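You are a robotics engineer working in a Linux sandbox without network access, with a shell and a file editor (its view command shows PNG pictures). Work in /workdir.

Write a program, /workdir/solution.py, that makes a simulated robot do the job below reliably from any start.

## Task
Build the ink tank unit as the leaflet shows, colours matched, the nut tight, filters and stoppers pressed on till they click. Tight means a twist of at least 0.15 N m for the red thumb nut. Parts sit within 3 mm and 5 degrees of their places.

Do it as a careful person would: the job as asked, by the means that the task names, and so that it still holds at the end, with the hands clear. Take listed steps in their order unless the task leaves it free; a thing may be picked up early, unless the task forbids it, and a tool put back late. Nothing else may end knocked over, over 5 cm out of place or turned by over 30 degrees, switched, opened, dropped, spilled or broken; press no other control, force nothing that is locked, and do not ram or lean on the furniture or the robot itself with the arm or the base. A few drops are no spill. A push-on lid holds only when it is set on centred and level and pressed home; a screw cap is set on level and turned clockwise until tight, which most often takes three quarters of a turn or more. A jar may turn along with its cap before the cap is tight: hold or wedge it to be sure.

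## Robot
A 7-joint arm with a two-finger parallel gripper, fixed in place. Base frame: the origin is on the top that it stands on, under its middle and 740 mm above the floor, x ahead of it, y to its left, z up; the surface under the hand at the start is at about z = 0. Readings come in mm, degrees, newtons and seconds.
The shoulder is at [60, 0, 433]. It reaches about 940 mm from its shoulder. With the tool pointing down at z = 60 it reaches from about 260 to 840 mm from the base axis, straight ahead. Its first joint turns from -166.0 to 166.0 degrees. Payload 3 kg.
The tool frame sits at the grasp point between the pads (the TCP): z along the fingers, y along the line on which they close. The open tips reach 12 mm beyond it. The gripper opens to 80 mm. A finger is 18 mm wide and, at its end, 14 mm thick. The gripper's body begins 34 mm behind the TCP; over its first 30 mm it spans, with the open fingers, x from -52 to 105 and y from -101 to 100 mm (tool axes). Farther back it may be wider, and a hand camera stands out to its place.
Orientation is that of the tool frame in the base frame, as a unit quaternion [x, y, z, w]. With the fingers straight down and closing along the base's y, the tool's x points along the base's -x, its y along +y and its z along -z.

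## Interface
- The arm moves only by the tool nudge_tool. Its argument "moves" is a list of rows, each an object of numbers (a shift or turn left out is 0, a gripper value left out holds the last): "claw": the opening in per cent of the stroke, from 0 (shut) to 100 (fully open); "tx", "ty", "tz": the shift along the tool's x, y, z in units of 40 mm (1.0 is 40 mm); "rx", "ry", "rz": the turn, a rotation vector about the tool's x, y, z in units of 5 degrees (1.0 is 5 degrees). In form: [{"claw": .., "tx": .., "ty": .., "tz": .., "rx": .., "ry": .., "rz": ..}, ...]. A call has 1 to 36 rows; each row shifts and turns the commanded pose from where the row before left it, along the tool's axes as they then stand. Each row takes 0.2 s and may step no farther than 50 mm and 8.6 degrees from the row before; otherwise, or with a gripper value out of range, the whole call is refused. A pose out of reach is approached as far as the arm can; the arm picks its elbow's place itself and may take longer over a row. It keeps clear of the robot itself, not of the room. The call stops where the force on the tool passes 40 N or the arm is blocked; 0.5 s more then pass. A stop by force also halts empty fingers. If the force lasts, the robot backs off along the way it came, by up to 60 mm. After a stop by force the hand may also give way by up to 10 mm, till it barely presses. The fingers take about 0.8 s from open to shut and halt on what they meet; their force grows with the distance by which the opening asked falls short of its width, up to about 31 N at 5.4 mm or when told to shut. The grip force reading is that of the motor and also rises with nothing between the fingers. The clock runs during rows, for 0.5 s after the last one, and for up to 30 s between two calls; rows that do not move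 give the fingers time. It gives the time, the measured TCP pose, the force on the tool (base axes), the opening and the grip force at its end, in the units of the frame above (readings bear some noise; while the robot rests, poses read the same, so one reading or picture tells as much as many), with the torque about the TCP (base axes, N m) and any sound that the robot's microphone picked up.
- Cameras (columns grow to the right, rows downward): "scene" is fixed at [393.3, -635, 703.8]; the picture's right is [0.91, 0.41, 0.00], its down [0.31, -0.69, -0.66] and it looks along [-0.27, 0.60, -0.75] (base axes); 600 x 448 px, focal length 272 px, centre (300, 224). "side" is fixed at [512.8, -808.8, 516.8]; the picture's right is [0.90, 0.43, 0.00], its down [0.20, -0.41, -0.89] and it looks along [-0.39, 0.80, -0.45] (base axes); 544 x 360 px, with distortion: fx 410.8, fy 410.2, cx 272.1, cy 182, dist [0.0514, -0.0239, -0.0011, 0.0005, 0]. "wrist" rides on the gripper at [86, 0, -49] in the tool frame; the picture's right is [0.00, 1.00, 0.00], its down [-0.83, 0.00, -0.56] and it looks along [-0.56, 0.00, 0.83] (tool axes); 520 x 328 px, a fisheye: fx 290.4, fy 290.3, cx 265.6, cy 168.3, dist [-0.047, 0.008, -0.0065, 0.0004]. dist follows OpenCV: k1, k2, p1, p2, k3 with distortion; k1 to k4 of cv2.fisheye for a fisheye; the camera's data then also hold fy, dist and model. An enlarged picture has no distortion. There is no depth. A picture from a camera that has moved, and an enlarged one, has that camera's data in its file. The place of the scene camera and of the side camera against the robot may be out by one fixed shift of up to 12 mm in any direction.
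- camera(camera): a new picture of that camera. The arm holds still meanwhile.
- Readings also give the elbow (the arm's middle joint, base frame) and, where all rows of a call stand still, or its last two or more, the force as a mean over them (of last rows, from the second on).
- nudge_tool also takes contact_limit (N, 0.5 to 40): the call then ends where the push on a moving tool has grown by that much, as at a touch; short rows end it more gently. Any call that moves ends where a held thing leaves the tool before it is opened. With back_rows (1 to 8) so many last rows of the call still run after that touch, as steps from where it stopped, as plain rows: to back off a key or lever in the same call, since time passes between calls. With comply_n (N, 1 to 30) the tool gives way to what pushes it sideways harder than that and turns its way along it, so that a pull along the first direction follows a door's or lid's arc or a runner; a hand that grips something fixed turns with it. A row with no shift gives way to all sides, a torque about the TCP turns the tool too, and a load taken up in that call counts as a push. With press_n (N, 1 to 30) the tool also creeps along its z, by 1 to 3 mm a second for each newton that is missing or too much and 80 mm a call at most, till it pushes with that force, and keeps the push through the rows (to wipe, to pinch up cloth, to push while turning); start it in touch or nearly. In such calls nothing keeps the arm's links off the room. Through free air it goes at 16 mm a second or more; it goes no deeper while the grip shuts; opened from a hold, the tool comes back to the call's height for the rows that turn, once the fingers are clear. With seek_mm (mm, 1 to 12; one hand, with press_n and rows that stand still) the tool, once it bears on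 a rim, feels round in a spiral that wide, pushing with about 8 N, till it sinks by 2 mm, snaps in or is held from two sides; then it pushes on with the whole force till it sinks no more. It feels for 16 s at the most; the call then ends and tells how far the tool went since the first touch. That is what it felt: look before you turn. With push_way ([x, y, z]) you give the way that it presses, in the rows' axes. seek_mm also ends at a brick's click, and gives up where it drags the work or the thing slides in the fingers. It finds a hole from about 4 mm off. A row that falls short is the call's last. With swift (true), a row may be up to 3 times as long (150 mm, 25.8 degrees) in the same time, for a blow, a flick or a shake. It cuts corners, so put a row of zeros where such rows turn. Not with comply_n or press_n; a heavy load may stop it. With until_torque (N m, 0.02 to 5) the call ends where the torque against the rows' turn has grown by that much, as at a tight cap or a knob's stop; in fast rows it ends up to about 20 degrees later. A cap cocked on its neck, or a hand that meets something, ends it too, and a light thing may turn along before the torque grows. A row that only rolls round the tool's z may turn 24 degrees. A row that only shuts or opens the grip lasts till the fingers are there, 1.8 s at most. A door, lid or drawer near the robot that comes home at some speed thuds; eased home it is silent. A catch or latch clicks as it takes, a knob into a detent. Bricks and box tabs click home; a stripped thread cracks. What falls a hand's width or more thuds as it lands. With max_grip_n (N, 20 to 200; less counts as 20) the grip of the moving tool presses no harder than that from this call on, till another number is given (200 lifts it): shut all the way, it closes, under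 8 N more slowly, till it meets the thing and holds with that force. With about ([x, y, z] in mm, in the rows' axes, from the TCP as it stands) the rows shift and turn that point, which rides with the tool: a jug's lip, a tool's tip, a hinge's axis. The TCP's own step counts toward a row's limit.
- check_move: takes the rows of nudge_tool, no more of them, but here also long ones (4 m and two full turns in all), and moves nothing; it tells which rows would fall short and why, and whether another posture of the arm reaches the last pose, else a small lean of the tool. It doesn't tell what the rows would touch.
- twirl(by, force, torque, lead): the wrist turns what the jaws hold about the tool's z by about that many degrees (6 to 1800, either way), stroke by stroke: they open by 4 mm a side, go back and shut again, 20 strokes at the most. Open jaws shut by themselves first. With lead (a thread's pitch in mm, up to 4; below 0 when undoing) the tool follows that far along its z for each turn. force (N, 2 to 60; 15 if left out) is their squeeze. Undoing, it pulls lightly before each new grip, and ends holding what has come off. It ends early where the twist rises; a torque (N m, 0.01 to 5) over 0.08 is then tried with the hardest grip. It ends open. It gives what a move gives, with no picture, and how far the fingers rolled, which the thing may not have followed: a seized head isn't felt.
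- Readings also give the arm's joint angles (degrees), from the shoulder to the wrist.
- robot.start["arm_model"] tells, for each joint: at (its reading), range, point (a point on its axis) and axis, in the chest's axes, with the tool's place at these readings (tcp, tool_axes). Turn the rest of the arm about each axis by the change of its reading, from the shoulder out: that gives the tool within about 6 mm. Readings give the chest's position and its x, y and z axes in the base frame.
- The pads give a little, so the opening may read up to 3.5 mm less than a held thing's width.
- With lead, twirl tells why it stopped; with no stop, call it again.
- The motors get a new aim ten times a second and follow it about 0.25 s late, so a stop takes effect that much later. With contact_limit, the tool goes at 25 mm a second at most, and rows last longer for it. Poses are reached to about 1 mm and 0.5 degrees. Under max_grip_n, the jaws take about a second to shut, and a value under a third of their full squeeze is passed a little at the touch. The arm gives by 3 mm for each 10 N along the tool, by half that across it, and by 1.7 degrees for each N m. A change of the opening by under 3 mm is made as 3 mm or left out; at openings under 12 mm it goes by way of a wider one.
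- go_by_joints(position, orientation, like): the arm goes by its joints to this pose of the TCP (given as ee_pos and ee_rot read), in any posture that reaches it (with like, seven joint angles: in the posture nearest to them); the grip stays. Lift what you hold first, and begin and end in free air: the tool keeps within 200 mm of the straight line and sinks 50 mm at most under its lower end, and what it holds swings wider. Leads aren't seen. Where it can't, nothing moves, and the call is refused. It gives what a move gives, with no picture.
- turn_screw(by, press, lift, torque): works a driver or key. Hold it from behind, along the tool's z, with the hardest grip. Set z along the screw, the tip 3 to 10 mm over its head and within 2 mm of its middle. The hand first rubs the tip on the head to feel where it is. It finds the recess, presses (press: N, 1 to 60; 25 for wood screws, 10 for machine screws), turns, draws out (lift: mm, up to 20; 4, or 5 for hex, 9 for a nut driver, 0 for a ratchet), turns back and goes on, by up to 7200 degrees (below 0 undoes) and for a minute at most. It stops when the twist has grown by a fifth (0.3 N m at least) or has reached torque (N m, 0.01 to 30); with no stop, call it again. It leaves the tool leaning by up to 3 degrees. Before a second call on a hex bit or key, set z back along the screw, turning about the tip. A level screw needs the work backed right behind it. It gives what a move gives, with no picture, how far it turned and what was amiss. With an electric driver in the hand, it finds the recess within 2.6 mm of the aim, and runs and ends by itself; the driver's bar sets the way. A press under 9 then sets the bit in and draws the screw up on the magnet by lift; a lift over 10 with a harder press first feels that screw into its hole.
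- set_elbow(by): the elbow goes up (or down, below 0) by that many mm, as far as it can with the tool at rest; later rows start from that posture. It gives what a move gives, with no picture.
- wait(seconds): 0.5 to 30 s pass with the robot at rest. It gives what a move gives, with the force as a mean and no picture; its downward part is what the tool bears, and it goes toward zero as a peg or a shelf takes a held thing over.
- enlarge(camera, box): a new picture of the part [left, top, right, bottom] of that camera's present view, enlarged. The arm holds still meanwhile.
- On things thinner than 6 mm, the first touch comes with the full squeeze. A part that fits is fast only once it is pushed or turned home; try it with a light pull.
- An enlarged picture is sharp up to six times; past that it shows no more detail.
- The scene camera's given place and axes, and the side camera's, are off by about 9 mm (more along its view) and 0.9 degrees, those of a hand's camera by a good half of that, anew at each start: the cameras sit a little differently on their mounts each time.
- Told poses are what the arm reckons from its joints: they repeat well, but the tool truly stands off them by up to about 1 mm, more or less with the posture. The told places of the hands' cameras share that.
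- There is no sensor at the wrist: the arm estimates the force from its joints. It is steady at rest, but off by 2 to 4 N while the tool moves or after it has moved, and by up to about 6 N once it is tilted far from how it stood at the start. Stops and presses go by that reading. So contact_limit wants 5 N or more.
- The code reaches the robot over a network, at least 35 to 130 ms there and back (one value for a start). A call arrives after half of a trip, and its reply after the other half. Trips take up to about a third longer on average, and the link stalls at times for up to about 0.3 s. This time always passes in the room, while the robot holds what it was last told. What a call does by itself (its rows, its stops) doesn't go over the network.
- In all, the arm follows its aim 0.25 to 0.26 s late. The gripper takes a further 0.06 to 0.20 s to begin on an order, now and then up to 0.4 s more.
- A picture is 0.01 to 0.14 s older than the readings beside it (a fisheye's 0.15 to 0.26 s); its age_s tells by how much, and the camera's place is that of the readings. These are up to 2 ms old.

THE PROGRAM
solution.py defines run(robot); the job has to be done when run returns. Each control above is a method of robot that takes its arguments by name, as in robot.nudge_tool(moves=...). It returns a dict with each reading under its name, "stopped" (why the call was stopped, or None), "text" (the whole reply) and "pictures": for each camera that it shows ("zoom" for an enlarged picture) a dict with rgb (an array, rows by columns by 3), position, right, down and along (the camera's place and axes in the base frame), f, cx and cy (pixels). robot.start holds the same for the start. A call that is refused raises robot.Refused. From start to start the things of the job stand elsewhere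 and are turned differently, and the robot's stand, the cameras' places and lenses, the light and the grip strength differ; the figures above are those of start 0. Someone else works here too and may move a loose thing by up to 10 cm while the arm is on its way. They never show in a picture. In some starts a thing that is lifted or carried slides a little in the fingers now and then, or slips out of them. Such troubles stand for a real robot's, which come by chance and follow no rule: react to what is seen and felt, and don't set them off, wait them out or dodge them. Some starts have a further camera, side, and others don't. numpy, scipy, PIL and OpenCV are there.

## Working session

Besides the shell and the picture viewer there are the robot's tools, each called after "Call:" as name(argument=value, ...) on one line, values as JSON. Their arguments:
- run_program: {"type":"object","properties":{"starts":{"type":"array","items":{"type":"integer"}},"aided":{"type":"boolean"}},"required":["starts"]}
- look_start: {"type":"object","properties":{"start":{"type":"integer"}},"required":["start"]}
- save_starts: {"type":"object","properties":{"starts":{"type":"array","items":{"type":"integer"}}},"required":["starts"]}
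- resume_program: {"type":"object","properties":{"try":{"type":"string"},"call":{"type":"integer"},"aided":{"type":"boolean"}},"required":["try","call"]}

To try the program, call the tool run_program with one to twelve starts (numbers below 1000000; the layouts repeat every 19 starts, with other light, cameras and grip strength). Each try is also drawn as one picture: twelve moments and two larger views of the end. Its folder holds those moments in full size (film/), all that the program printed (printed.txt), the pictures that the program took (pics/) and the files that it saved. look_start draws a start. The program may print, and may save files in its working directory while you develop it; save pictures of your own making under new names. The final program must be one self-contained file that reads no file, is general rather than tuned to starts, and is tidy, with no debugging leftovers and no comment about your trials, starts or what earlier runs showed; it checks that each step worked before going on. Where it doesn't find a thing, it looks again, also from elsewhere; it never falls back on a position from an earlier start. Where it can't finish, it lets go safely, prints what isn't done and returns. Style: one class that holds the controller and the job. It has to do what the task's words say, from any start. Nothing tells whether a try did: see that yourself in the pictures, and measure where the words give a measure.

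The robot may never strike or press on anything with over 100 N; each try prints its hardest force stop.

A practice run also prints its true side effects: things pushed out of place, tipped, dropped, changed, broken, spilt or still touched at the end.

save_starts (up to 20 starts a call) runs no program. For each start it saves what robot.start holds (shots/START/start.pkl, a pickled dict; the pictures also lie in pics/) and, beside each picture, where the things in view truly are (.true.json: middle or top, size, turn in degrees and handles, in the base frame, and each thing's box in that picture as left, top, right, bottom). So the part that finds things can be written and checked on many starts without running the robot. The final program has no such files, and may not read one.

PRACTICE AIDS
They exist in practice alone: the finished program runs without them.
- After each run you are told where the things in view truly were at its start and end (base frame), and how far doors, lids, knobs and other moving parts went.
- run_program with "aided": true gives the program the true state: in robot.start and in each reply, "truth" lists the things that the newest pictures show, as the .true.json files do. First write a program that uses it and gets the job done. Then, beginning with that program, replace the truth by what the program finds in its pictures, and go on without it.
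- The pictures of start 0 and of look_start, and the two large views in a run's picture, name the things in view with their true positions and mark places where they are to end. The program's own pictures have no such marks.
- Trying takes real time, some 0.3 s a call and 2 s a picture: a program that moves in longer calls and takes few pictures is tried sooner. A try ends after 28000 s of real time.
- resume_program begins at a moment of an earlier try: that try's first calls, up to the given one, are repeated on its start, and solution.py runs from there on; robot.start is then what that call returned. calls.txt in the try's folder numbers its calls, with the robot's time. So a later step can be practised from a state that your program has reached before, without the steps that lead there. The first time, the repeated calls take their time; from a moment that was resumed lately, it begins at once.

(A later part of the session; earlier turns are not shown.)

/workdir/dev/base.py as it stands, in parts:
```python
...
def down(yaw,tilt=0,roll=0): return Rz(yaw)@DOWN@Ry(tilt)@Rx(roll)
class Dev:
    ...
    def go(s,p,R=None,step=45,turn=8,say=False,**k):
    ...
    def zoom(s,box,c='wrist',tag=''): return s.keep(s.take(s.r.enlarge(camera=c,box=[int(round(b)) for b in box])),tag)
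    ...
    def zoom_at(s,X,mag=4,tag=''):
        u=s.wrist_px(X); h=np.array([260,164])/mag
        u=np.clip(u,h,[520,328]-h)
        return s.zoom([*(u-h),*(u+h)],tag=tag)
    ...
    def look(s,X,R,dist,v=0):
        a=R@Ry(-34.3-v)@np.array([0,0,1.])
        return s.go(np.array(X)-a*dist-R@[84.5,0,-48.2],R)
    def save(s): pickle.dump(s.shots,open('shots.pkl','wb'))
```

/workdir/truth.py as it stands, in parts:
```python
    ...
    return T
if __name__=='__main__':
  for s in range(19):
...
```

Call:
run_program(starts=[4], aided=true)

```text
start 4: the program ran to its end; ended at 28 s after 29 calls; force stops 0; side effects: none; picture: runs/004_start4/film.png
truly, at the start (base frame, mm): ink tank holder middle [400.0, 266.0, 53.0], turned 0.0 degrees; cyan ink tank middle [210.0, 269.0, 48.0], turned 0.0 degrees; magenta ink tank middle [436.0, 374.0, 42.0], turned -108.0 degrees; yellow ink tank middle [210.0, 195.0, 48.0], turned 0.0 degrees; black ink tank middle [332.0, 382.0, 42.0], turned -172.0 degrees; clamp bar middle [90.0, 286.0, 19.0], turned 90.0 degrees; cyan stopper middle [746.0, 249.0, 14.0], turned 91.0 degrees; cyan air filter middle [738.0, 297.0, 15.0], turned -107.0 degrees; magenta stopper middle [603.0, 75.0, 8.0], turned 118.0 degrees; magenta air filter middle [750.0, 384.0, 15.0], turned 86.0 degrees; yellow stopper middle [684.0, 179.0, 14.0], turned -147.0 degrees; yellow air filter middle [409.0, 448.0, 9.0], turned 60.0 degrees; black stopper middle [689.0, 235.0, 14.0], turned -86.0 degrees; black air filter middle [714.0, 343.0, 15.0], turned -12.0 degrees; red thumb nut middle [638.0, 298.0, 14.0], turned 140.0 degrees; ink unit leaflet middle [400.0, 586.0, 133.0], turned 0.0 degrees
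truly, at the end (base frame, mm): ink tank holder middle [400.0, 266.0, 53.0], turned 0.0 degrees; cyan ink tank middle [210.0, 269.0, 48.0], turned 0.0 degrees; magenta ink tank middle [436.0, 374.0, 42.0], turned -108.0 degrees; yellow ink tank middle [210.0, 195.0, 48.0], turned 0.0 degrees; black ink tank middle [332.0, 382.0, 42.0], turned -172.0 degrees; clamp bar middle [90.0, 286.0, 19.0], turned 90.0 degrees; cyan stopper middle [746.0, 249.0, 14.0], turned 91.0 degrees; cyan air filter middle [738.0, 297.0, 15.0], turned -107.0 degrees; magenta stopper middle [603.0, 75.0, 8.0], turned 118.0 degrees; magenta air filter middle [750.0, 384.0, 15.0], turned 86.0 degrees; yellow stopper middle [684.0, 179.0, 14.0], turned -147.0 degrees; yellow air filter middle [409.0, 448.0, 9.0], turned 60.0 degrees; black stopper middle [689.0, 235.0, 14.0], turned -86.0 degrees; black air filter middle [714.0, 343.0, 15.0], turned -12.0 degrees; red thumb nut middle [638.0, 298.0, 14.0], turned 140.0 degrees; ink tank tray middle [110.0, 306.0, 7.0], turned 0.0 degrees
, 'centre': [210.0, 269.0, 48.0], 'size': [40.0, 50.0, 83.0], 'yaw': 0.0, 'tilt': 0, 'foot_top_z': [6.0, 89.0]}, {'name': 'magenta ink tank', 'centre': [436.0, 374.0, 42.0], 'size': [40.0, 50.0, 83.0], 'yaw': -108.0, 'tilt': 0, 'foot_top_z': [0.0, 83.0]}, {'name': 'yellow ink tank', 'centre': [210.0, 195.0, 48.0], 'size': [40.0, 50.0, 83.0], 'yaw': 0.0, 'tilt': 0, 'foot_top_z': [6.0, 89.0]}, {'name': 'black ink tank', 'centre': [332.0, 382.0, 42.0], 'size': [40.0, 50.0, 83.0], 'yaw': -172.0, 'tilt': 0, 'foot_top_z': [0.0, 83.0]}, {'name': 'clamp bar', 'centre': [90.0, 286.0, 19.0], 'size': [200.0, 13.0, 10.0], 'yaw': 90.0, 'tilt': 0, 'foot_top_z': [14.0, 24.0]}, {'name': 'cyan stopper', 'centre': [746.0, 249.0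, 14.0], 'size': [16.0, 16.0, 20.0], 'yaw': 91.0, 'tilt': 90, 'foot_top_z': [6.0, 22.0]}, {'name': 'cyan air filter', 'centre': [738.0, 297.0, 15.0], 'size': [17.0, 17.0, 25.0], 'yaw': -107.0, 'tilt': 90, 'foot_top_z': [6.0, 23.0]}, {'name': 'magenta stopper', 'centre': [603.0, 75.0, 8.0], 'size': [16.0, 16.0, 20.0], 'yaw': 118.0, 'tilt': 90, 'foot_top_z': [0.0, 16.0]}, {'name': 'magenta air filter', 'centre': [750.0, 384.0, 15.0], 'size': [17.0, 17.0, 25.0], 'yaw': 86.0, 'tilt': 90, 'foot_top_z': [6.0, 23.0]}, {'name': 'yellow stopper', 'centre': [684.0, 179.0, 14.0], 'size': [16.0, 16.0, 20.0], 'yaw': -147.0, 'tilt': 90, 'foot_top_z': [6.0, 22.0]}, {'name': 'yellow air filter', 'centre': [409.0, 448.0, 9.0], 'size': [17.0, 17.0, 25.0], 'yaw': 60.0, 'tilt': 90, 'foot_top_z': [0.0, 17.0]}, {'name': 'black stopper', 'centre': [689.0, 235.0, 14.0], 'size': [16.0, 16.0, 20.0], 'yaw': -86.0, 'tilt': 90, 'foot_top_z': [6.0, 22.0]}, {'name': 'black air filter', 'centre': [714.0, 343.0, 15.0], 'size': [17.0, 17.0, 25.0], 'yaw': -12.0, 'tilt': 90, 'foot_top_z': [6.0, 23.0]}, {'name': 'red thumb nut', 'centre': [638.0, 298.0, 14.0], 'size': [25.0, 24.0, 15.0], 'yaw': 140.0, 'tilt': 0, 'foot_top_z': [6.0, 21.0]}, {'name': 'ink unit leaflet', 'centre': [400.0, 586.0, 133.0], 'size': [420.0, 193.0, 265.0], 'yaw': 0.0, 'tilt': 0, 'foot_top_z': [0.0, 265.0]}]
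go [450 150 250] -> [450.3 151.3 250.8] rot err 0.53 F [-1.9, -1.7, 0.7] q [ 27.7  -2.1  -6.6 152.6  -1.1  29.8  22. ]
{'position': array([251.3, 116.2, 171.5]), 'right': array([-0.7106,  0.7036,  0.0037]), 'down': array([0.4126, 0.4125, 0.8122]), 'along': array([ 0.5699,  0.5787, -0.5834]), 'f': 450.6, 'cx': 262.2, 'cy': 261.4, 'age_s': 0.2, 'rgb': (520, 520, 3)} 1.55 times; it has an f, cx and cy of its own
```

```bash
cd /workdir; head -c 300 runs/004_start4/printed.txt; ls runs/004_start4; cat > dev/mont.py <<'E'
import cv2,numpy as np,pickle,sys
def mont(ims,cols,w,h,out='/tmp/a.png',labels=None):
    o=[]
    for k,i in enumerate(ims):
        s=min(w/i.shape[1],h/i.shape[0]); i=cv2.resize(i,None,fx=s,fy=s,interpolation=cv2.INTER_AREA if s<1 else cv2.INTER_CUBIC)
        c=np.zeros((h,w,3),np.uint8); c[:i.shape[0],:i.shape[1]]=i[:h,:w]
        cv2.putText(c,str(labels[k] if labels else k),(3,16),0,.55,(0,255,0),1); o.append(c)
    while len(o)%cols: o.append(np.zeros((h,w,3),np.uint8))
    cv2.imwrite(out,np.vstack([np.hstack(o[i:i+cols]) for i in range(0,len(o),cols)]))
if __name__=='__main__':
    S=pickle.load(open(sys.argv[1]+'/shots.pkl','rb'))
    idx=eval(sys.argv[2]) if len(sys.argv)>2 else range(len(S))
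    cols=int(sys.argv[3]) if len(sys.argv)>3 else 3
    w=int(sys.argv[4]) if len(sys.argv)>4 else 520; h=int(sys.argv[5]) if len(sys.argv)>5 else w
    mont([S[i]['pic']['rgb'][:,:,::-1] for i in idx],cols,w,h,labels=[f"{i} {S[i]['tag']}" for i in idx])
    print(len(S),[(i,S[i]['pic']['rgb'].shape[:2],S[i]['pic']['f']) for i in idx])
E
python3 dev/mont.py runs/004_start4 "range(9)" 3 560 420
```

```text
/workdir/runs/004_start4 ['.link', 'solution.py', 'printed.txt', 'pics'] True
[{'name': 'ink tank holder', 'centre': [400.0, 266.0, 53.0], 'size': [230.0, 90.0, 105.0], 'yaw': 0.0, 'tilt': 0, 'foot_top_z': [0.0, 105.0]}, {'name': 'cyan ink tank', 'centre': [210.0, 269.0, 48.0], 'size': [40.0, 50.0, calls.txt
film
film.png
pics
printed.txt
shots.pkl
solution.py
17 [(0, (448, 600), 1235.8), (1, (358, 544), 845.0), (2, (448, 600), 1235.8), (3, (358, 544), 844.6), (4, (358, 544), 2104.4), (5, (328, 520), 290.4), (6, (520, 520), 1000.4), (7, (520, 520), 595.2), (8, (358, 544), 2104.4)]
```

View /tmp/a.png

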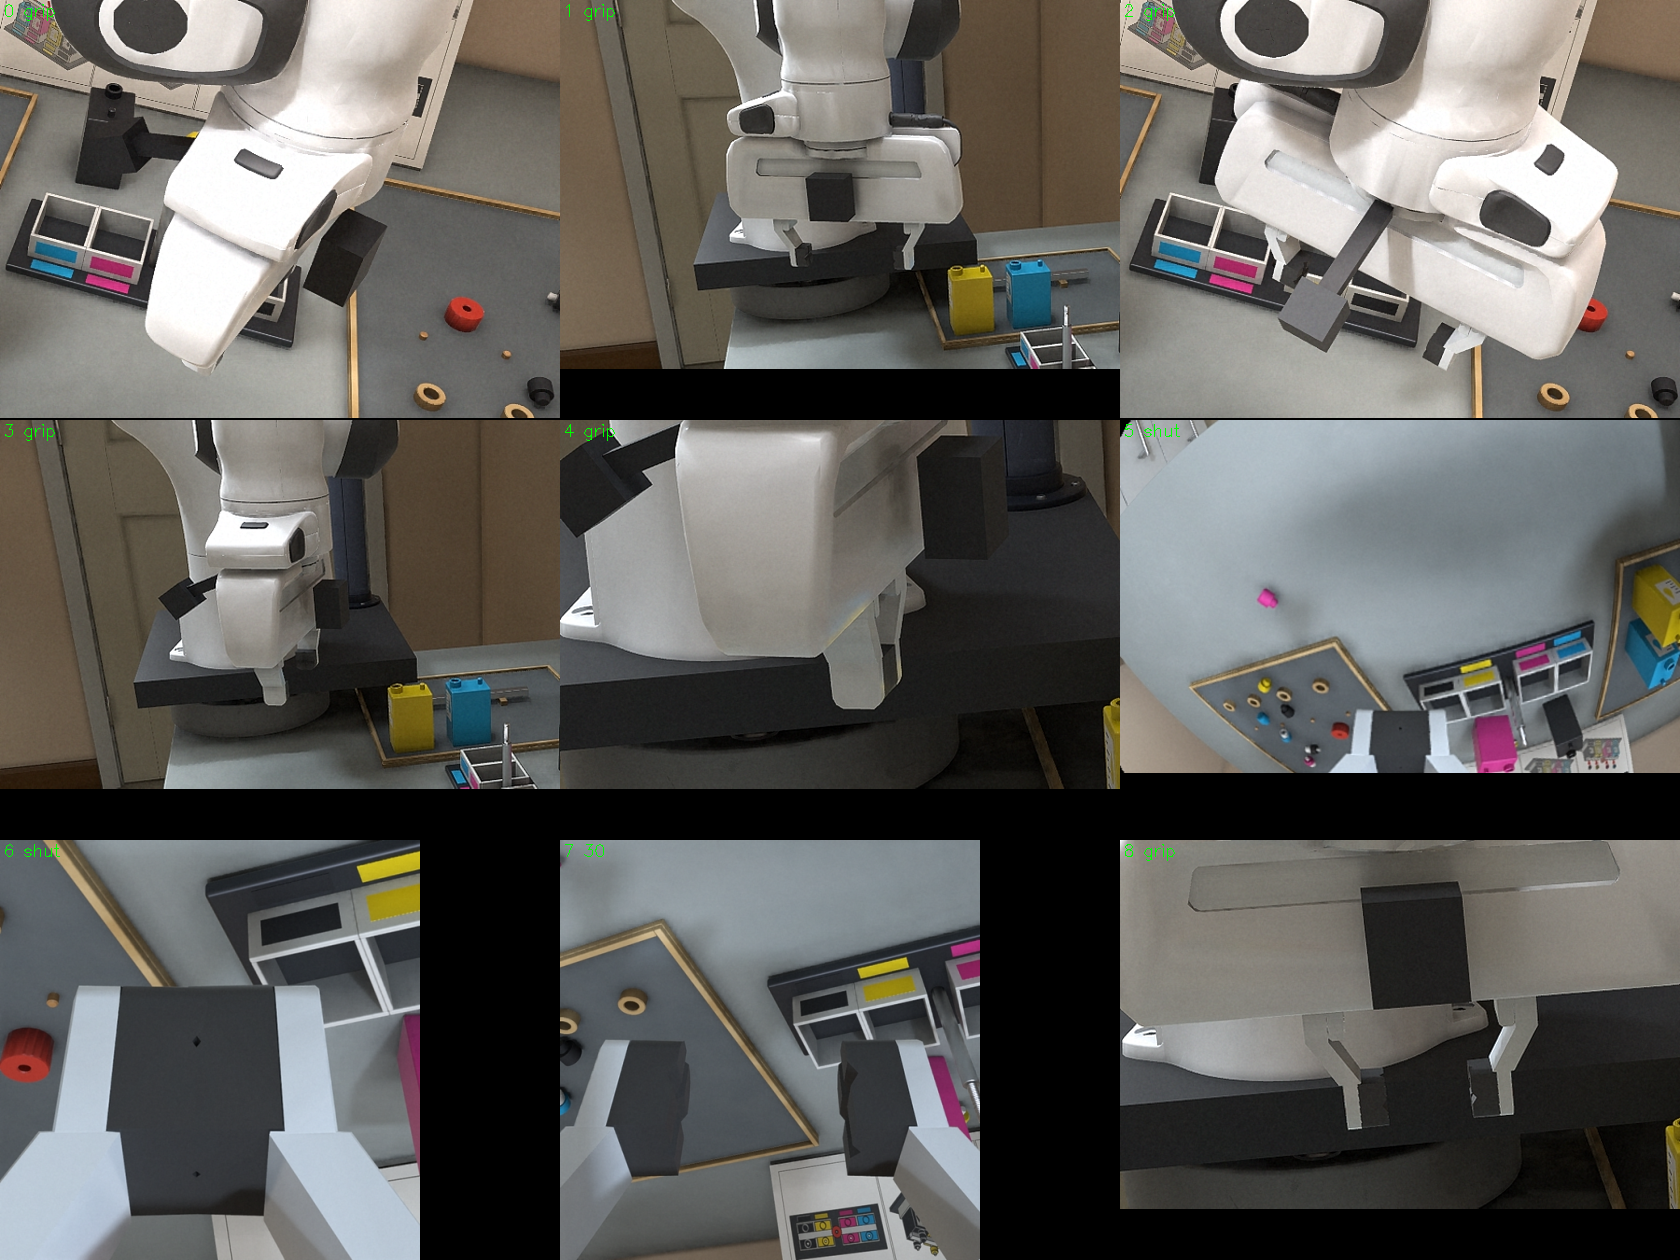

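```bash
cd /workdir; python3 dev/mont.py runs/004_start4 "[9,10,11,12,14,16]" 3 520 520
```

```text
17 [(9, (328, 520), 290.4), (10, (520, 520), 451.2), (11, (328, 520), 290.4), (12, (520, 520), 450.9), (14, (520, 520), 451.0), (16, (520, 520), 450.6)]
```

View /tmp/a.png

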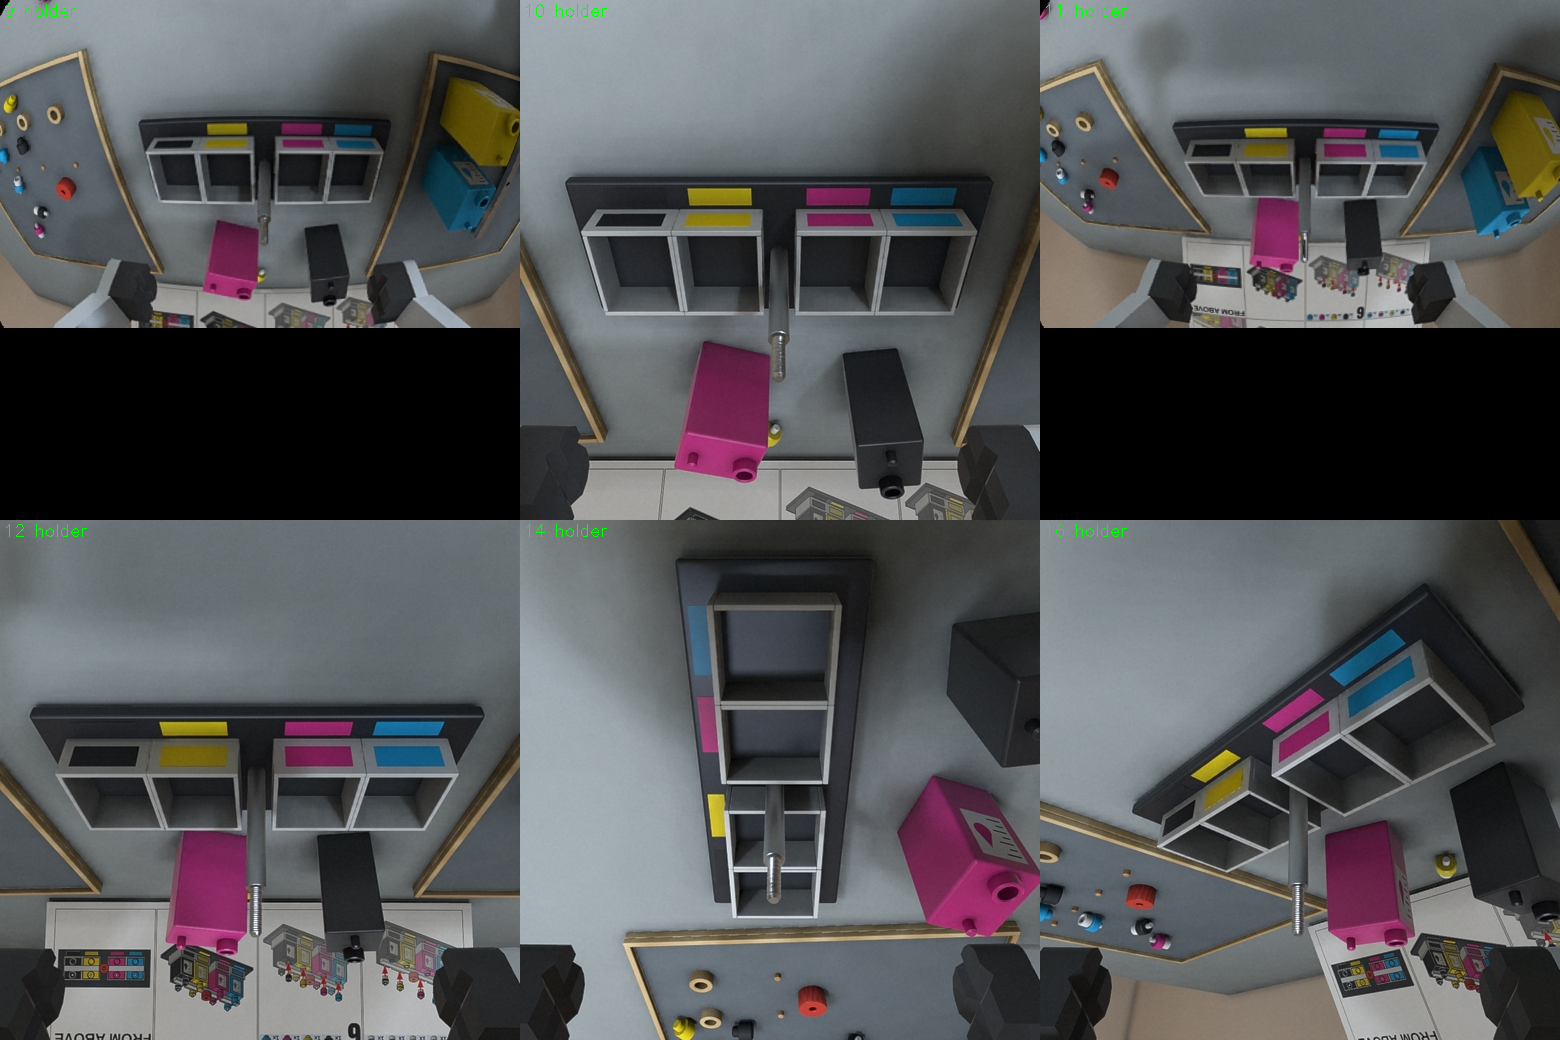

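```bash
cd /workdir; cat > dev/e2.py <<'E'
def run(robot):
    d=Dev(robot)
    T={t['name']:t for t in robot.start['truth']}
    d.go([450,150,300],down(0))
    d.zoom([100,250,180,328],tag='pad'); d.zoom([350,250,430,328],tag='pad')
    H=[400,266,20]
    for yaw,tilt,dist in ((90,0,230),(90,25,230),(45,-10,240),(0,20,230),(-40,10,250)):
        d.look(H,down(yaw,tilt),dist); r=d.zoom_at(H,1.7,'holder')
        if yaw==90 and tilt==0:
            d.zoom_at([330,266,20],3.5,'bay'); d.zoom_at([400,266,90],6,'stud')
    d.go([450,200,260],down(0))
    for nm,views in (('magenta ink tank',((0,0,200),(0,30,200),(80,0,200))),('cyan ink tank',((90,0,200),(60,30,200)))):
        c=np.array(T[nm]['centre'])
        for yaw,tilt,dist in views:
            d.look(c+[0,0,30],down(yaw,tilt),dist); d.zoom_at(c,3,nm); d.zoom_at(c+[0,0,38],5,nm)
    c=np.array([90,286,19.])
    for yaw,tilt,dist in ((90,30,260),(150,10,260)):
        d.look(c,down(yaw,tilt),dist); d.zoom_at(c,1.7,'bar'); d.zoom_at(c,6,'bar')
    d.go([300,250,300],down(40))
    d.go([500,200,250],down(0))
    for nm in ('red thumb nut','black air filter','yellow stopper','cyan air filter'):
        c=np.array(T[nm]['centre'])
        for yaw,tilt,dist in ((0,0,150),(-60,0,150),(60,0,150),(20,30,150)):
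            d.look(c,down(yaw,tilt),dist); d.zoom_at(c,6,nm)
            if nm=='yellow stopper': d.zoom_at(c,2,nm)
    d.save()
E
cat dev/base.py dev/e2.py > solution.py
```

```text
(no output)
```

Call:
run_program(starts=[4], aided=true)

```text
start 4: the program ran to its end; ended at 83 s after 75 calls; force stops 0; side effects: none; picture: runs/005_start4/film.png
truly, at the start (base frame, mm): ink tank holder middle [400.0, 266.0, 53.0], turned 0.0 degrees; cyan ink tank middle [210.0, 269.0, 48.0], turned 0.0 degrees; magenta ink tank middle [436.0, 374.0, 42.0], turned -108.0 degrees; yellow ink tank middle [210.0, 195.0, 48.0], turned 0.0 degrees; black ink tank middle [332.0, 382.0, 42.0], turned -172.0 degrees; clamp bar middle [90.0, 286.0, 19.0], turned 90.0 degrees; cyan stopper middle [746.0, 249.0, 14.0], turned 91.0 degrees; cyan air filter middle [738.0, 297.0, 15.0], turned -107.0 degrees; magenta stopper middle [603.0, 75.0, 8.0], turned 118.0 degrees; magenta air filter middle [750.0, 384.0, 15.0], turned 86.0 degrees; yellow stopper middle [684.0, 179.0, 14.0], turned -147.0 degrees; yellow air filter middle [409.0, 448.0, 9.0], turned 60.0 degrees; black stopper middle [689.0, 235.0, 14.0], turned -86.0 degrees; black air filter middle [714.0, 343.0, 15.0], turned -12.0 degrees; red thumb nut middle [638.0, 298.0, 14.0], turned 140.0 degrees; ink unit leaflet middle [400.0, 586.0, 133.0], turned 0.0 degrees
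truly, at the end (base frame, mm): ink tank holder middle [400.0, 266.0, 53.0], turned 0.0 degrees; cyan ink tank middle [210.0, 269.0, 48.0], turned 0.0 degrees; magenta ink tank middle [436.0, 374.0, 42.0], turned -108.0 degrees; yellow ink tank middle [210.0, 195.0, 48.0], turned 0.0 degrees; black ink tank middle [332.0, 382.0, 42.0], turned -172.0 degrees; clamp bar middle [90.0, 286.0, 19.0], turned 90.0 degrees; cyan stopper middle [746.0, 249.0, 14.0], turned 91.0 degrees; cyan air filter middle [738.0, 297.0, 15.0], turned -107.0 degrees; magenta stopper middle [603.0, 75.0, 8.0], turned 118.0 degrees; magenta air filter middle [750.0, 384.0, 15.0], turned 86.0 degrees; yellow stopper middle [684.0, 179.0, 14.0], turned -147.0 degrees; yellow air filter middle [409.0, 448.0, 9.0], turned 60.0 degrees; black stopper middle [689.0, 235.0, 14.0], turned -86.0 degrees; black air filter middle [714.0, 343.0, 15.0], turned -12.0 degrees; red thumb nut middle [638.0, 298.0, 14.0], turned 140.0 degrees; ink fittings tray middle [698.0, 307.0, 8.0], turned 3.0 degrees
go [407.8 374.  189. ] -> [408.8 375.3 189.2] rot err 0.28 F [-0.2, 0.4, -0.5] q [ 55.3  19.2  -7.6 134.9   5.4  25.9  43.3]
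go [500 200 250] -> [499.8 201.3 249.2] rot err 0.32 F [-2.9, -0.1, 0.0] q [-41.2  17.1  63.7 139.3 -26.4  36.1  43.1]
go [673.6 310.9  79.6] -> [671.9 311.   80.7] rot err 2.24 F [-0.6, 0.8, 0.6] q [ 16.9  89.5  37.1  24.9 -33.6  98.7  10.3]
go [749.6 355.9  80.6] -> [726.9 347.5  86.4] rot err 30.12 F [-0.3, 1.1, 1.3] q [ 19.1  87.4  31.8  27.3 -33.9  81.3 -10.5]
go [719.6 191.9  79.6] -> [716.  192.4  79.6] rot err 1.75 F [0.0, 0.6, 1.4] q [ 12.   89.1  22.   22.3 -23.9  99.3  -0.7]
go [738.  297.   90.7] -> [738.2 297.   92.3] rot err 0.53 F [-1.0, 0.0, 0.2] q [  8.   65.4  22.1  70.5 -26.5  48.9  36. ]
go [773.6 309.9  80.6] -> [750.4 299.6  86.8] rot err 31.00 F [0.0, 0.9, 0.6] q [ 20.2  84.1  11.7  29.9 -13.6  78.3 -18.6]
```

```bash
cd /workdir; python3 dev/mont.py runs/005_start4 "[0,1,3,4,10,12,14,16,20,22,23,26]" 4 420 420; cp /tmp/a.png /tmp/b.png; python3 dev/mont.py runs/005_start4 "[27,28,29,30,31,32,33,35,37,39,40,42]" 4 420 420
```

```text
43 [(0, (520, 520), 1153.5), (1, (520, 520), 1159.5), (3, (520, 520), 877.6), (4, (520, 520), 1669.8), (10, (520, 520), 1424.5), (12, (520, 520), 1426.3), (14, (520, 520), 1424.5), (16, (520, 520), 1424.5), (20, (520, 520), 1713.4), (22, (520, 520), 1734.7), (23, (520, 520), 1713.4), (26, (520, 520), 1713.4)]
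43 [(27, (520, 520), 1734.7), (28, (520, 520), 1716.0), (29, (520, 520), 1713.4), (30, (520, 520), 1732.0), (31, (520, 520), 1716.0), (32, (520, 520), 516.4), (33, (520, 520), 1713.4), (35, (520, 520), 1713.4), (37, (520, 520), 1713.4), (39, (520, 520), 1713.4), (40, (520, 520), 1713.4), (42, (520, 520), 1708.1)]
```

View /tmp/b.png

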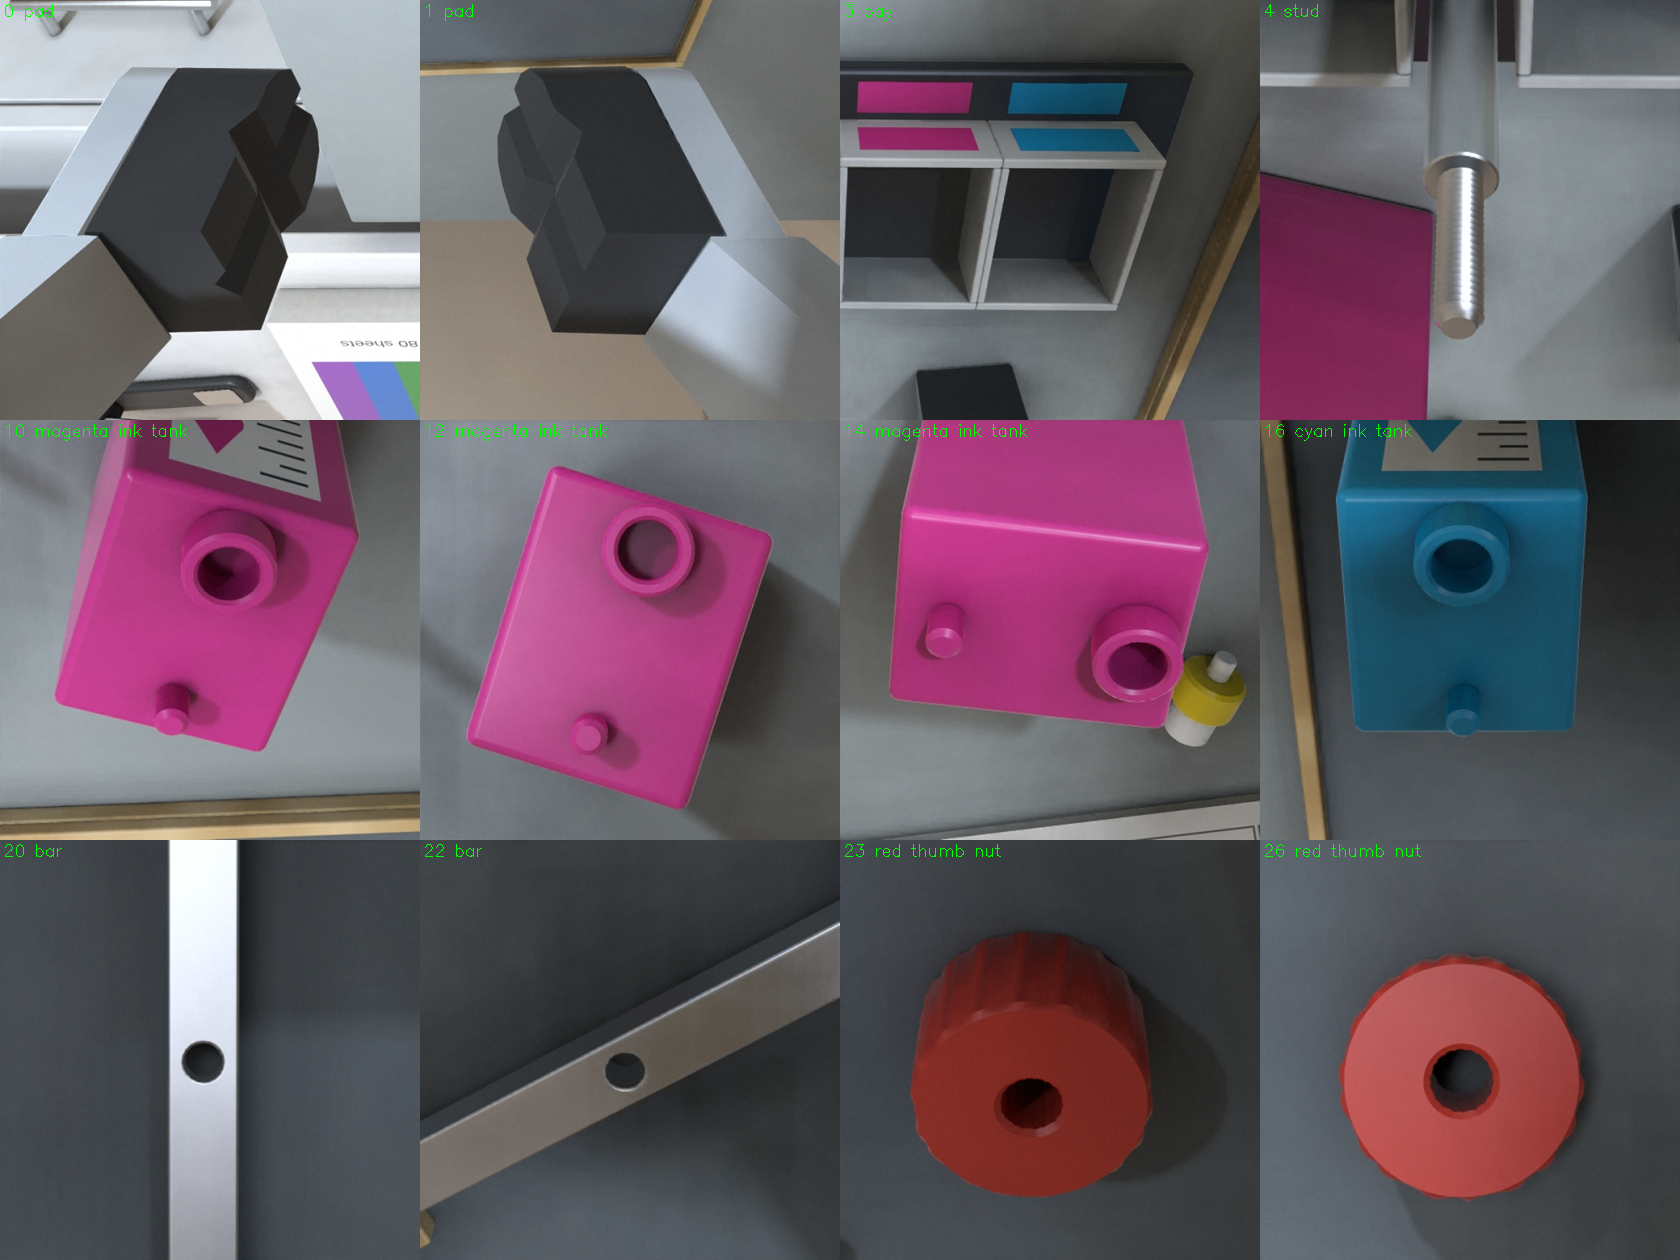

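View /tmp/a.png

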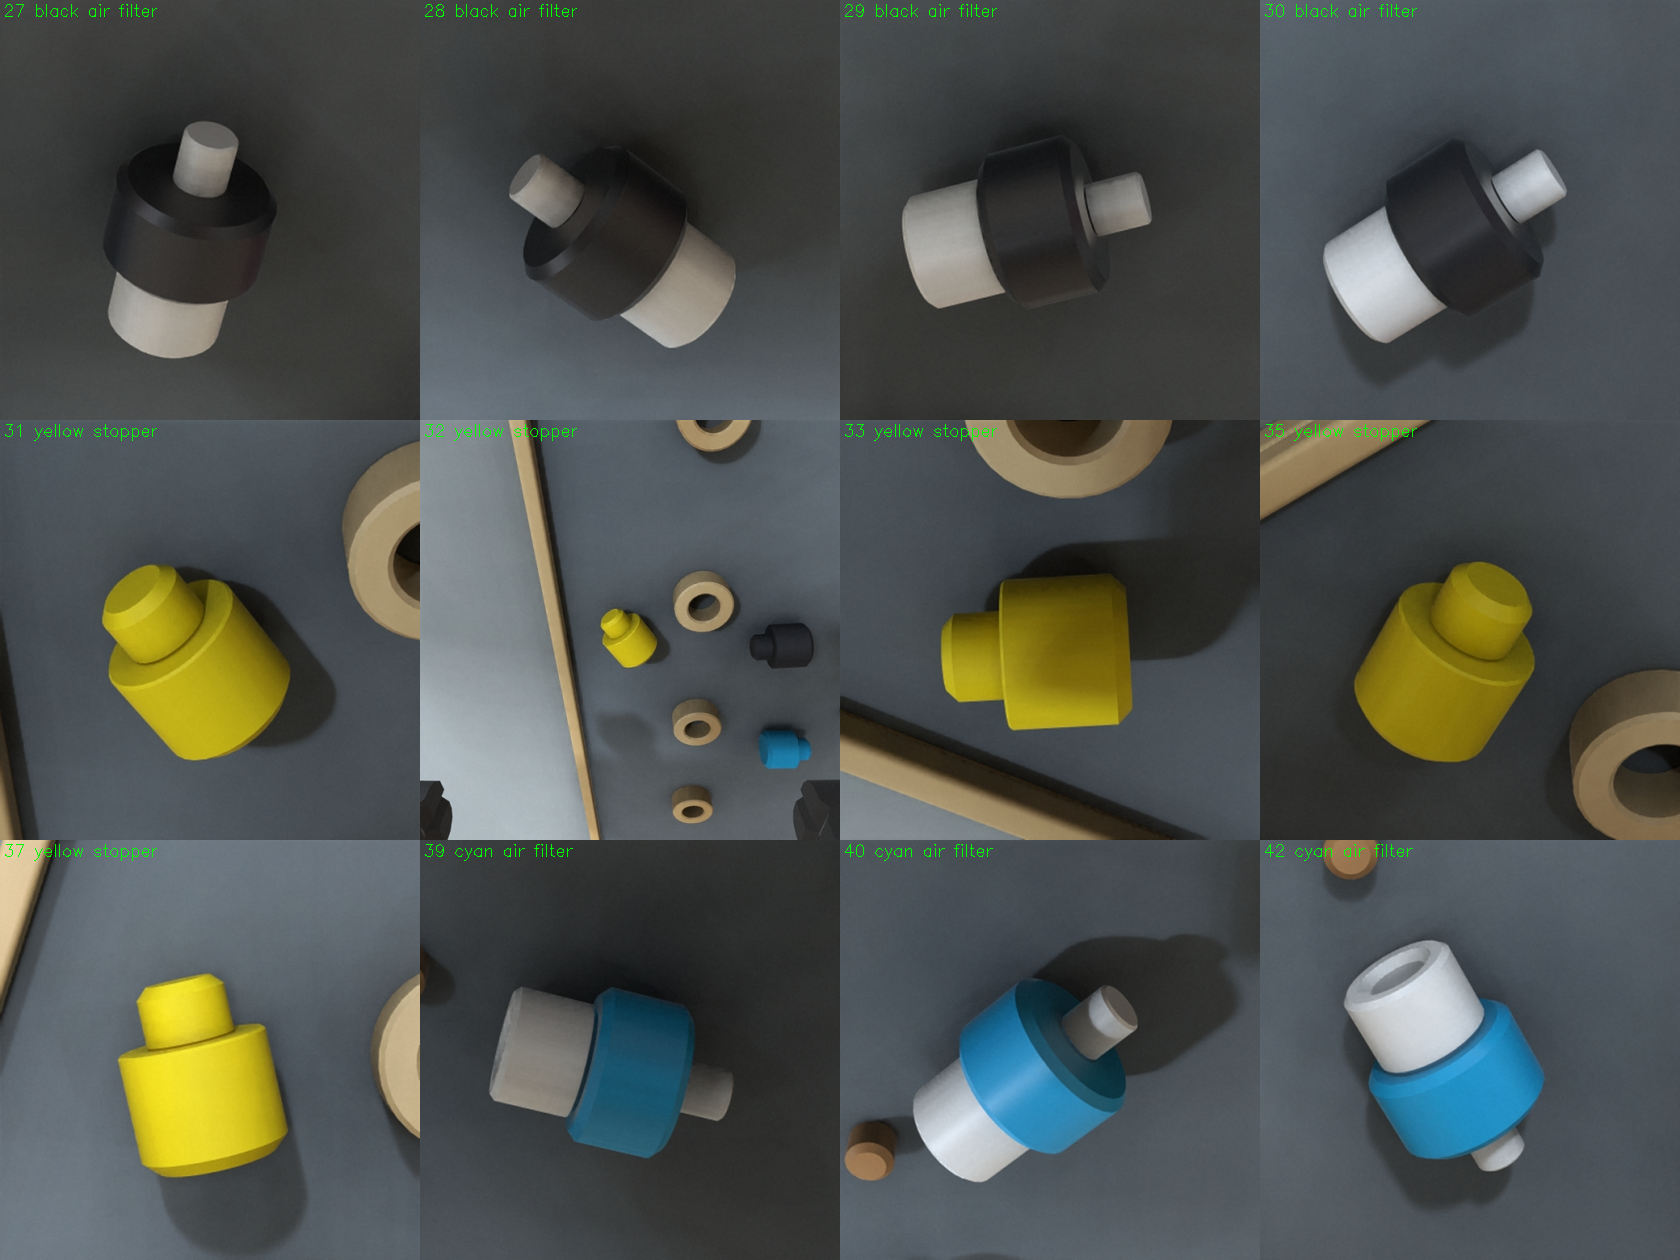

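```bash
cd /workdir; cat > dev/fit0.py <<'E'
import numpy as np, cv2, pickle, sys
from scipy.spatial.transform import Rotation as Rot
from scipy.optimize import least_squares
from scipy.ndimage import map_coordinates
sys.path.insert(0,'/workdir/dev')
from mont import mont
def Rz(a): return Rot.from_euler('z',a,degrees=True).as_matrix()
def load(r): return pickle.load(open(f'/workdir/runs/{r}/shots.pkl','rb'))
def cam(s,cal):
    p=s['pic']; A=np.array([p['right'],p['down'],p['along']]).T
    if s.get('fixed'): return np.array(p['position']),A
    R=s['R']
    return p['position']+R@cal[:3], R@Rot.from_rotvec(np.radians(cal[3:6])).as_matrix()@R.T@A
def proj(s,cal,X):
    c,A=cam(s,cal); v=(X-c)@A; p=s['pic']
    return p['f']*v[...,:2]/v[...,2:]+[p['cx']-.5,p['cy']-.5]
def ray(s,cal,u):
    c,A=cam(s,cal); p=s['pic']; d=A@[(u[0]+.5-p['cx'])/p['f'],(u[1]+.5-p['cy'])/p['f'],1]; return c,d/np.linalg.norm(d)
def tri(obs,cal):
    M=np.zeros((3,3));b=np.zeros(3)
    for s,u in obs:
        c,d=ray(s,cal,u); Q=np.eye(3)-np.outer(d,d); M+=Q;b+=Q@c
    return np.linalg.solve(M,b)
def seg(a,b,n=8,m=.12):
    a=np.array(a,float);b=np.array(b,float);t=np.linspace(m,1-m,n)[:,None]
    return a+(b-a)*t, np.tile((b-a)/np.linalg.norm(b-a),(n,1))
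def rect(x0,x1,y0,y1,z,n=6):
    c=[(x0,y0,z),(x1,y0,z),(x1,y1,z),(x0,y1,z)]; return [seg(c[i],c[(i+1)%4],n) for i in range(4)]
def circ(c,r,n=32):
    a=np.arange(n)*2*np.pi/n; return np.array(c)+r*np.c_[np.cos(a),np.sin(a),0*a], np.c_[-np.sin(a),np.cos(a),0*a]
def sil(c,r,z0,z1,eye,n=6):
    e=eye[:2]-c[:2]; a=np.arctan2(e[1],e[0]); b=np.arccos(min(r/np.linalg.norm(e),.999))
    return [seg([c[0]+r*np.cos(a+k*b),c[1]+r*np.sin(a+k*b),z0],[c[0]+r*np.cos(a+k*b),c[1]+r*np.sin(a+k*b),z1],n) for k in (1,-1)]
def cat(L): return np.vstack([l[0] for l in L]),np.vstack([l[1] for l in L])
def hidden(eye,P,boxes=(),cyls=(),eps=.15):
    d=P-eye; h=np.zeros(len(P),bool)
    for lo,hi in boxes:
        with np.errstate(all='ignore'):
            a=(np.array(lo)+eps-eye)/d;b=(np.array(hi)-eps-eye)/d
        t0=np.minimum(a,b).max(1);t1=np.maximum(a,b).min(1); h|=(t0<t1)&(t0<1)&(t1>0)
    for x,y,r,z0,z1 in cyls:
        o=eye[:2]-[x,y];A=(d[:,:2]**2).sum(1);B=d[:,:2]@o;D=B*B-A*(o@o-(r-eps)**2);q=np.sqrt(np.maximum(D,0))
        a=(z0+eps-eye[2])/d[:,2];b=(z1-eps-eye[2])/d[:,2]
        t0=np.maximum((-B-q)/A,np.minimum(a,b));t1=np.minimum((-B+q)/A,np.maximum(a,b)); h|=(D>0)&(t0<t1)&(t0<1)
    return h
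def fit(shots,model,par,free,ranges=(10,6,4,3,2,2),draw=None,prior={}):
    # model(par,eye_world,shot)->P,T,visible
    par=dict(par)
    def cal(p): return np.array([p['c%d'%i] for i in range(6)])
    ims=[cv2.GaussianBlur(np.sqrt(s['pic']['rgb'].astype(np.float32)),(0,0),.8) for s in shots]
    for L in ranges:
        M=[]
        for s,im in zip(shots,ims):
            P,T,vis=model(par,cam(s,cal(par))[0],s); u=proj(s,cal(par),P); t=proj(s,cal(par),P+.1*T)-u
            t/=np.linalg.norm(t,axis=1)[:,None]+1e-9; n=np.c_[-t[:,1],t[:,0]]
            k=np.arange(-L-1,L+1.01,.25); q=u[:,None]+k[None,:,None]*n[:,None]
            v=sum(np.stack([map_coordinates(im[...,c],[q[...,1]+w*t[:,None,1],q[...,0]+w*t[:,None,0]],order=1) for c in range(3)],-1) for w in (-1.5,0,1.5))/3
            g=np.linalg.norm(v[:,4:]-v[:,:-4],axis=2); kk=k[2:-2]; j=(g*np.exp(-kk**2/(2*(1.2*L)**2))).argmax(1)
            r=np.arange(len(j)); ok=vis&(j>0)&(j<len(kk)-1)&(g[r,j]>.15)&(q.min((1,2))>2)&(q[...,0].max(1)<im.shape[1]-3)&(q[...,1].max(1)<im.shape[0]-3)
            for _ in range(4):
                j=np.clip(j,1,len(kk)-2); j=j+np.argmax(np.c_[g[r,j-1],g[r,j],g[r,j+1]],1)-1
            M.append((ok,u+kk[j][:,None]*n,n))
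        def res(x):
            p=dict(par,**dict(zip(free,x))); o=[]
            for s,(ok,m,n) in zip(shots,M):
                P=model(p,cam(s,cal(p))[0],s)[0]; o.append(((proj(s,cal(p),P)-m)*n).sum(1)[ok])
            o.append((x-x0)*.05); return np.concatenate(o)
        x0=np.array([par[k] for k in free],float)
        r=least_squares(res,x0,loss='cauchy',f_scale=max(.5,L/5),max_nfev=15); par.update(zip(free,r.x))
    print('med',np.median(np.abs(r.fun)).round(3),len(r.fun),{k:round(float(par[k]),2) for k in free})
    if draw:
        out=[]
        for s in shots:
            im=cv2.resize(s['pic']['rgb'][:,:,::-1],None,fx=2,fy=2,interpolation=cv2.INTER_CUBIC); P,T,vis=model(par,cam(s,cal(par))[0],s)
            for u in proj(s,cal(par),P)[vis]: cv2.circle(im,tuple(int(a) for a in np.round((u*2+.5)*8)),12,(0,255,0),-1,cv2.LINE_AA,3)
            out.append(im)
        mont(out,*draw)
    return par
E
cat > dev/m1.py <<'E'
from fit0 import *
S=load('005_start4')
for s in S[::6]:
    print(s['tag'],s['R'].T@(s['pic']['position']-s['p']),s['pic']['cx'],s['pic']['cy'],s['pic']['f'])
def holder(p,eye,s):
    R=Rz(p['yaw']);o=np.array([p['x'],p['y'],p['z']]);e=R.T@(eye-o)
    L=[];B=[]
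    for i,c in enumerate((-p['b2'],-p['b1'],p['b1'],p['b2'])):
        L+=rect(c-p['ix'],c+p['ix'],-p['iy'],p['iy'],p['h'])
        ox=p['ix']+p['w'];oy=p['iy']+p['w']
        L+=[seg([c-ox,k*oy,p['h']],[c+ox,k*oy,p['h']],6) for k in (1,-1)]
        k=(-1,1,-1,1)[i]; L+=[seg([c+k*ox,-oy,p['h']],[c+k*ox,oy,p['h']],6)]
        B+=[([c-ox,-oy,0],[c+ox,oy,p['h']])]
        if i<3: L+=rect(c-p['px'],c+p['px'],p['py0'],p['py1'],p['t'],4)
        q=[(c-p['qx'],-oy,p['qz0']),(c+p['qx'],-oy,p['qz0']),(c+p['qx'],-oy,p['qz1']),(c-p['qx'],-oy,p['qz1'])]
        L+=[seg(q[j],q[(j+1)%4],4) for j in range(4)]
    L+=sil(np.zeros(2),p['rp'],40,p['zp']-2,e)+sil(np.zeros(2),p['rs'],p['zp']+2,102,e)+[circ([0,0,p['zp']],p['rp'],16)]
    P,T=cat(L); vis=~hidden(e,P,B,[(0,0,p['rp'],0,p['zp']),(0,0,3,0,105)],.1)
    return P@R.T+o,T@R.T,vis
par=dict(x=400,y=266,z=0,yaw=0,b1=31,b2=77,ix=20.6,iy=25.6,w=2.4,h=34,px=17,py0=-42,py1=-31,t=8,qx=16,qz0=14,qz1=28,rp=5,rs=3,zp=83,c0=0,c1=0,c2=0,c3=0,c4=0,c5=0)
sh=[S[i] for i in (2,3,5,6,7,8)]
if __name__=='__main__':
  C=['c%d'%i for i in range(6)]
  par=fit(sh,holder,par,['x'],ranges=(1,),draw=(3,640,640))
E
cd dev; python3 m1.py
```

```text
pad [ 84.79332245   0.09332245 -48.16122671] 883.3 -339.8 1153.5
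holder [ 84.39702895  -0.16568425 -48.35239449] 258.9 261.4 417.3
magenta ink tank [ 84.83806978  -0.53896281 -47.76967066] 257.8 258.8 1426.3
cyan ink tank [ 84.51264317  -0.11000954 -48.02719066] 257.8 248.8 1426.3
red thumb nut [ 84.83047418  -0.20947451 -48.46263274] 269.9 252.5 1734.7
black air filter [ 84.86191321   0.26776718 -48.27032201] 226.7 219.0 1732.0
yellow stopper [ 84.43233637   0.47521072 -48.02441826] 254.1 262.6 516.6
cyan air filter [ 84.36326168   0.19822812 -48.52793819] 218.0 204.4 1708.1
med 1.087 1155 {'x': 400.13}
```

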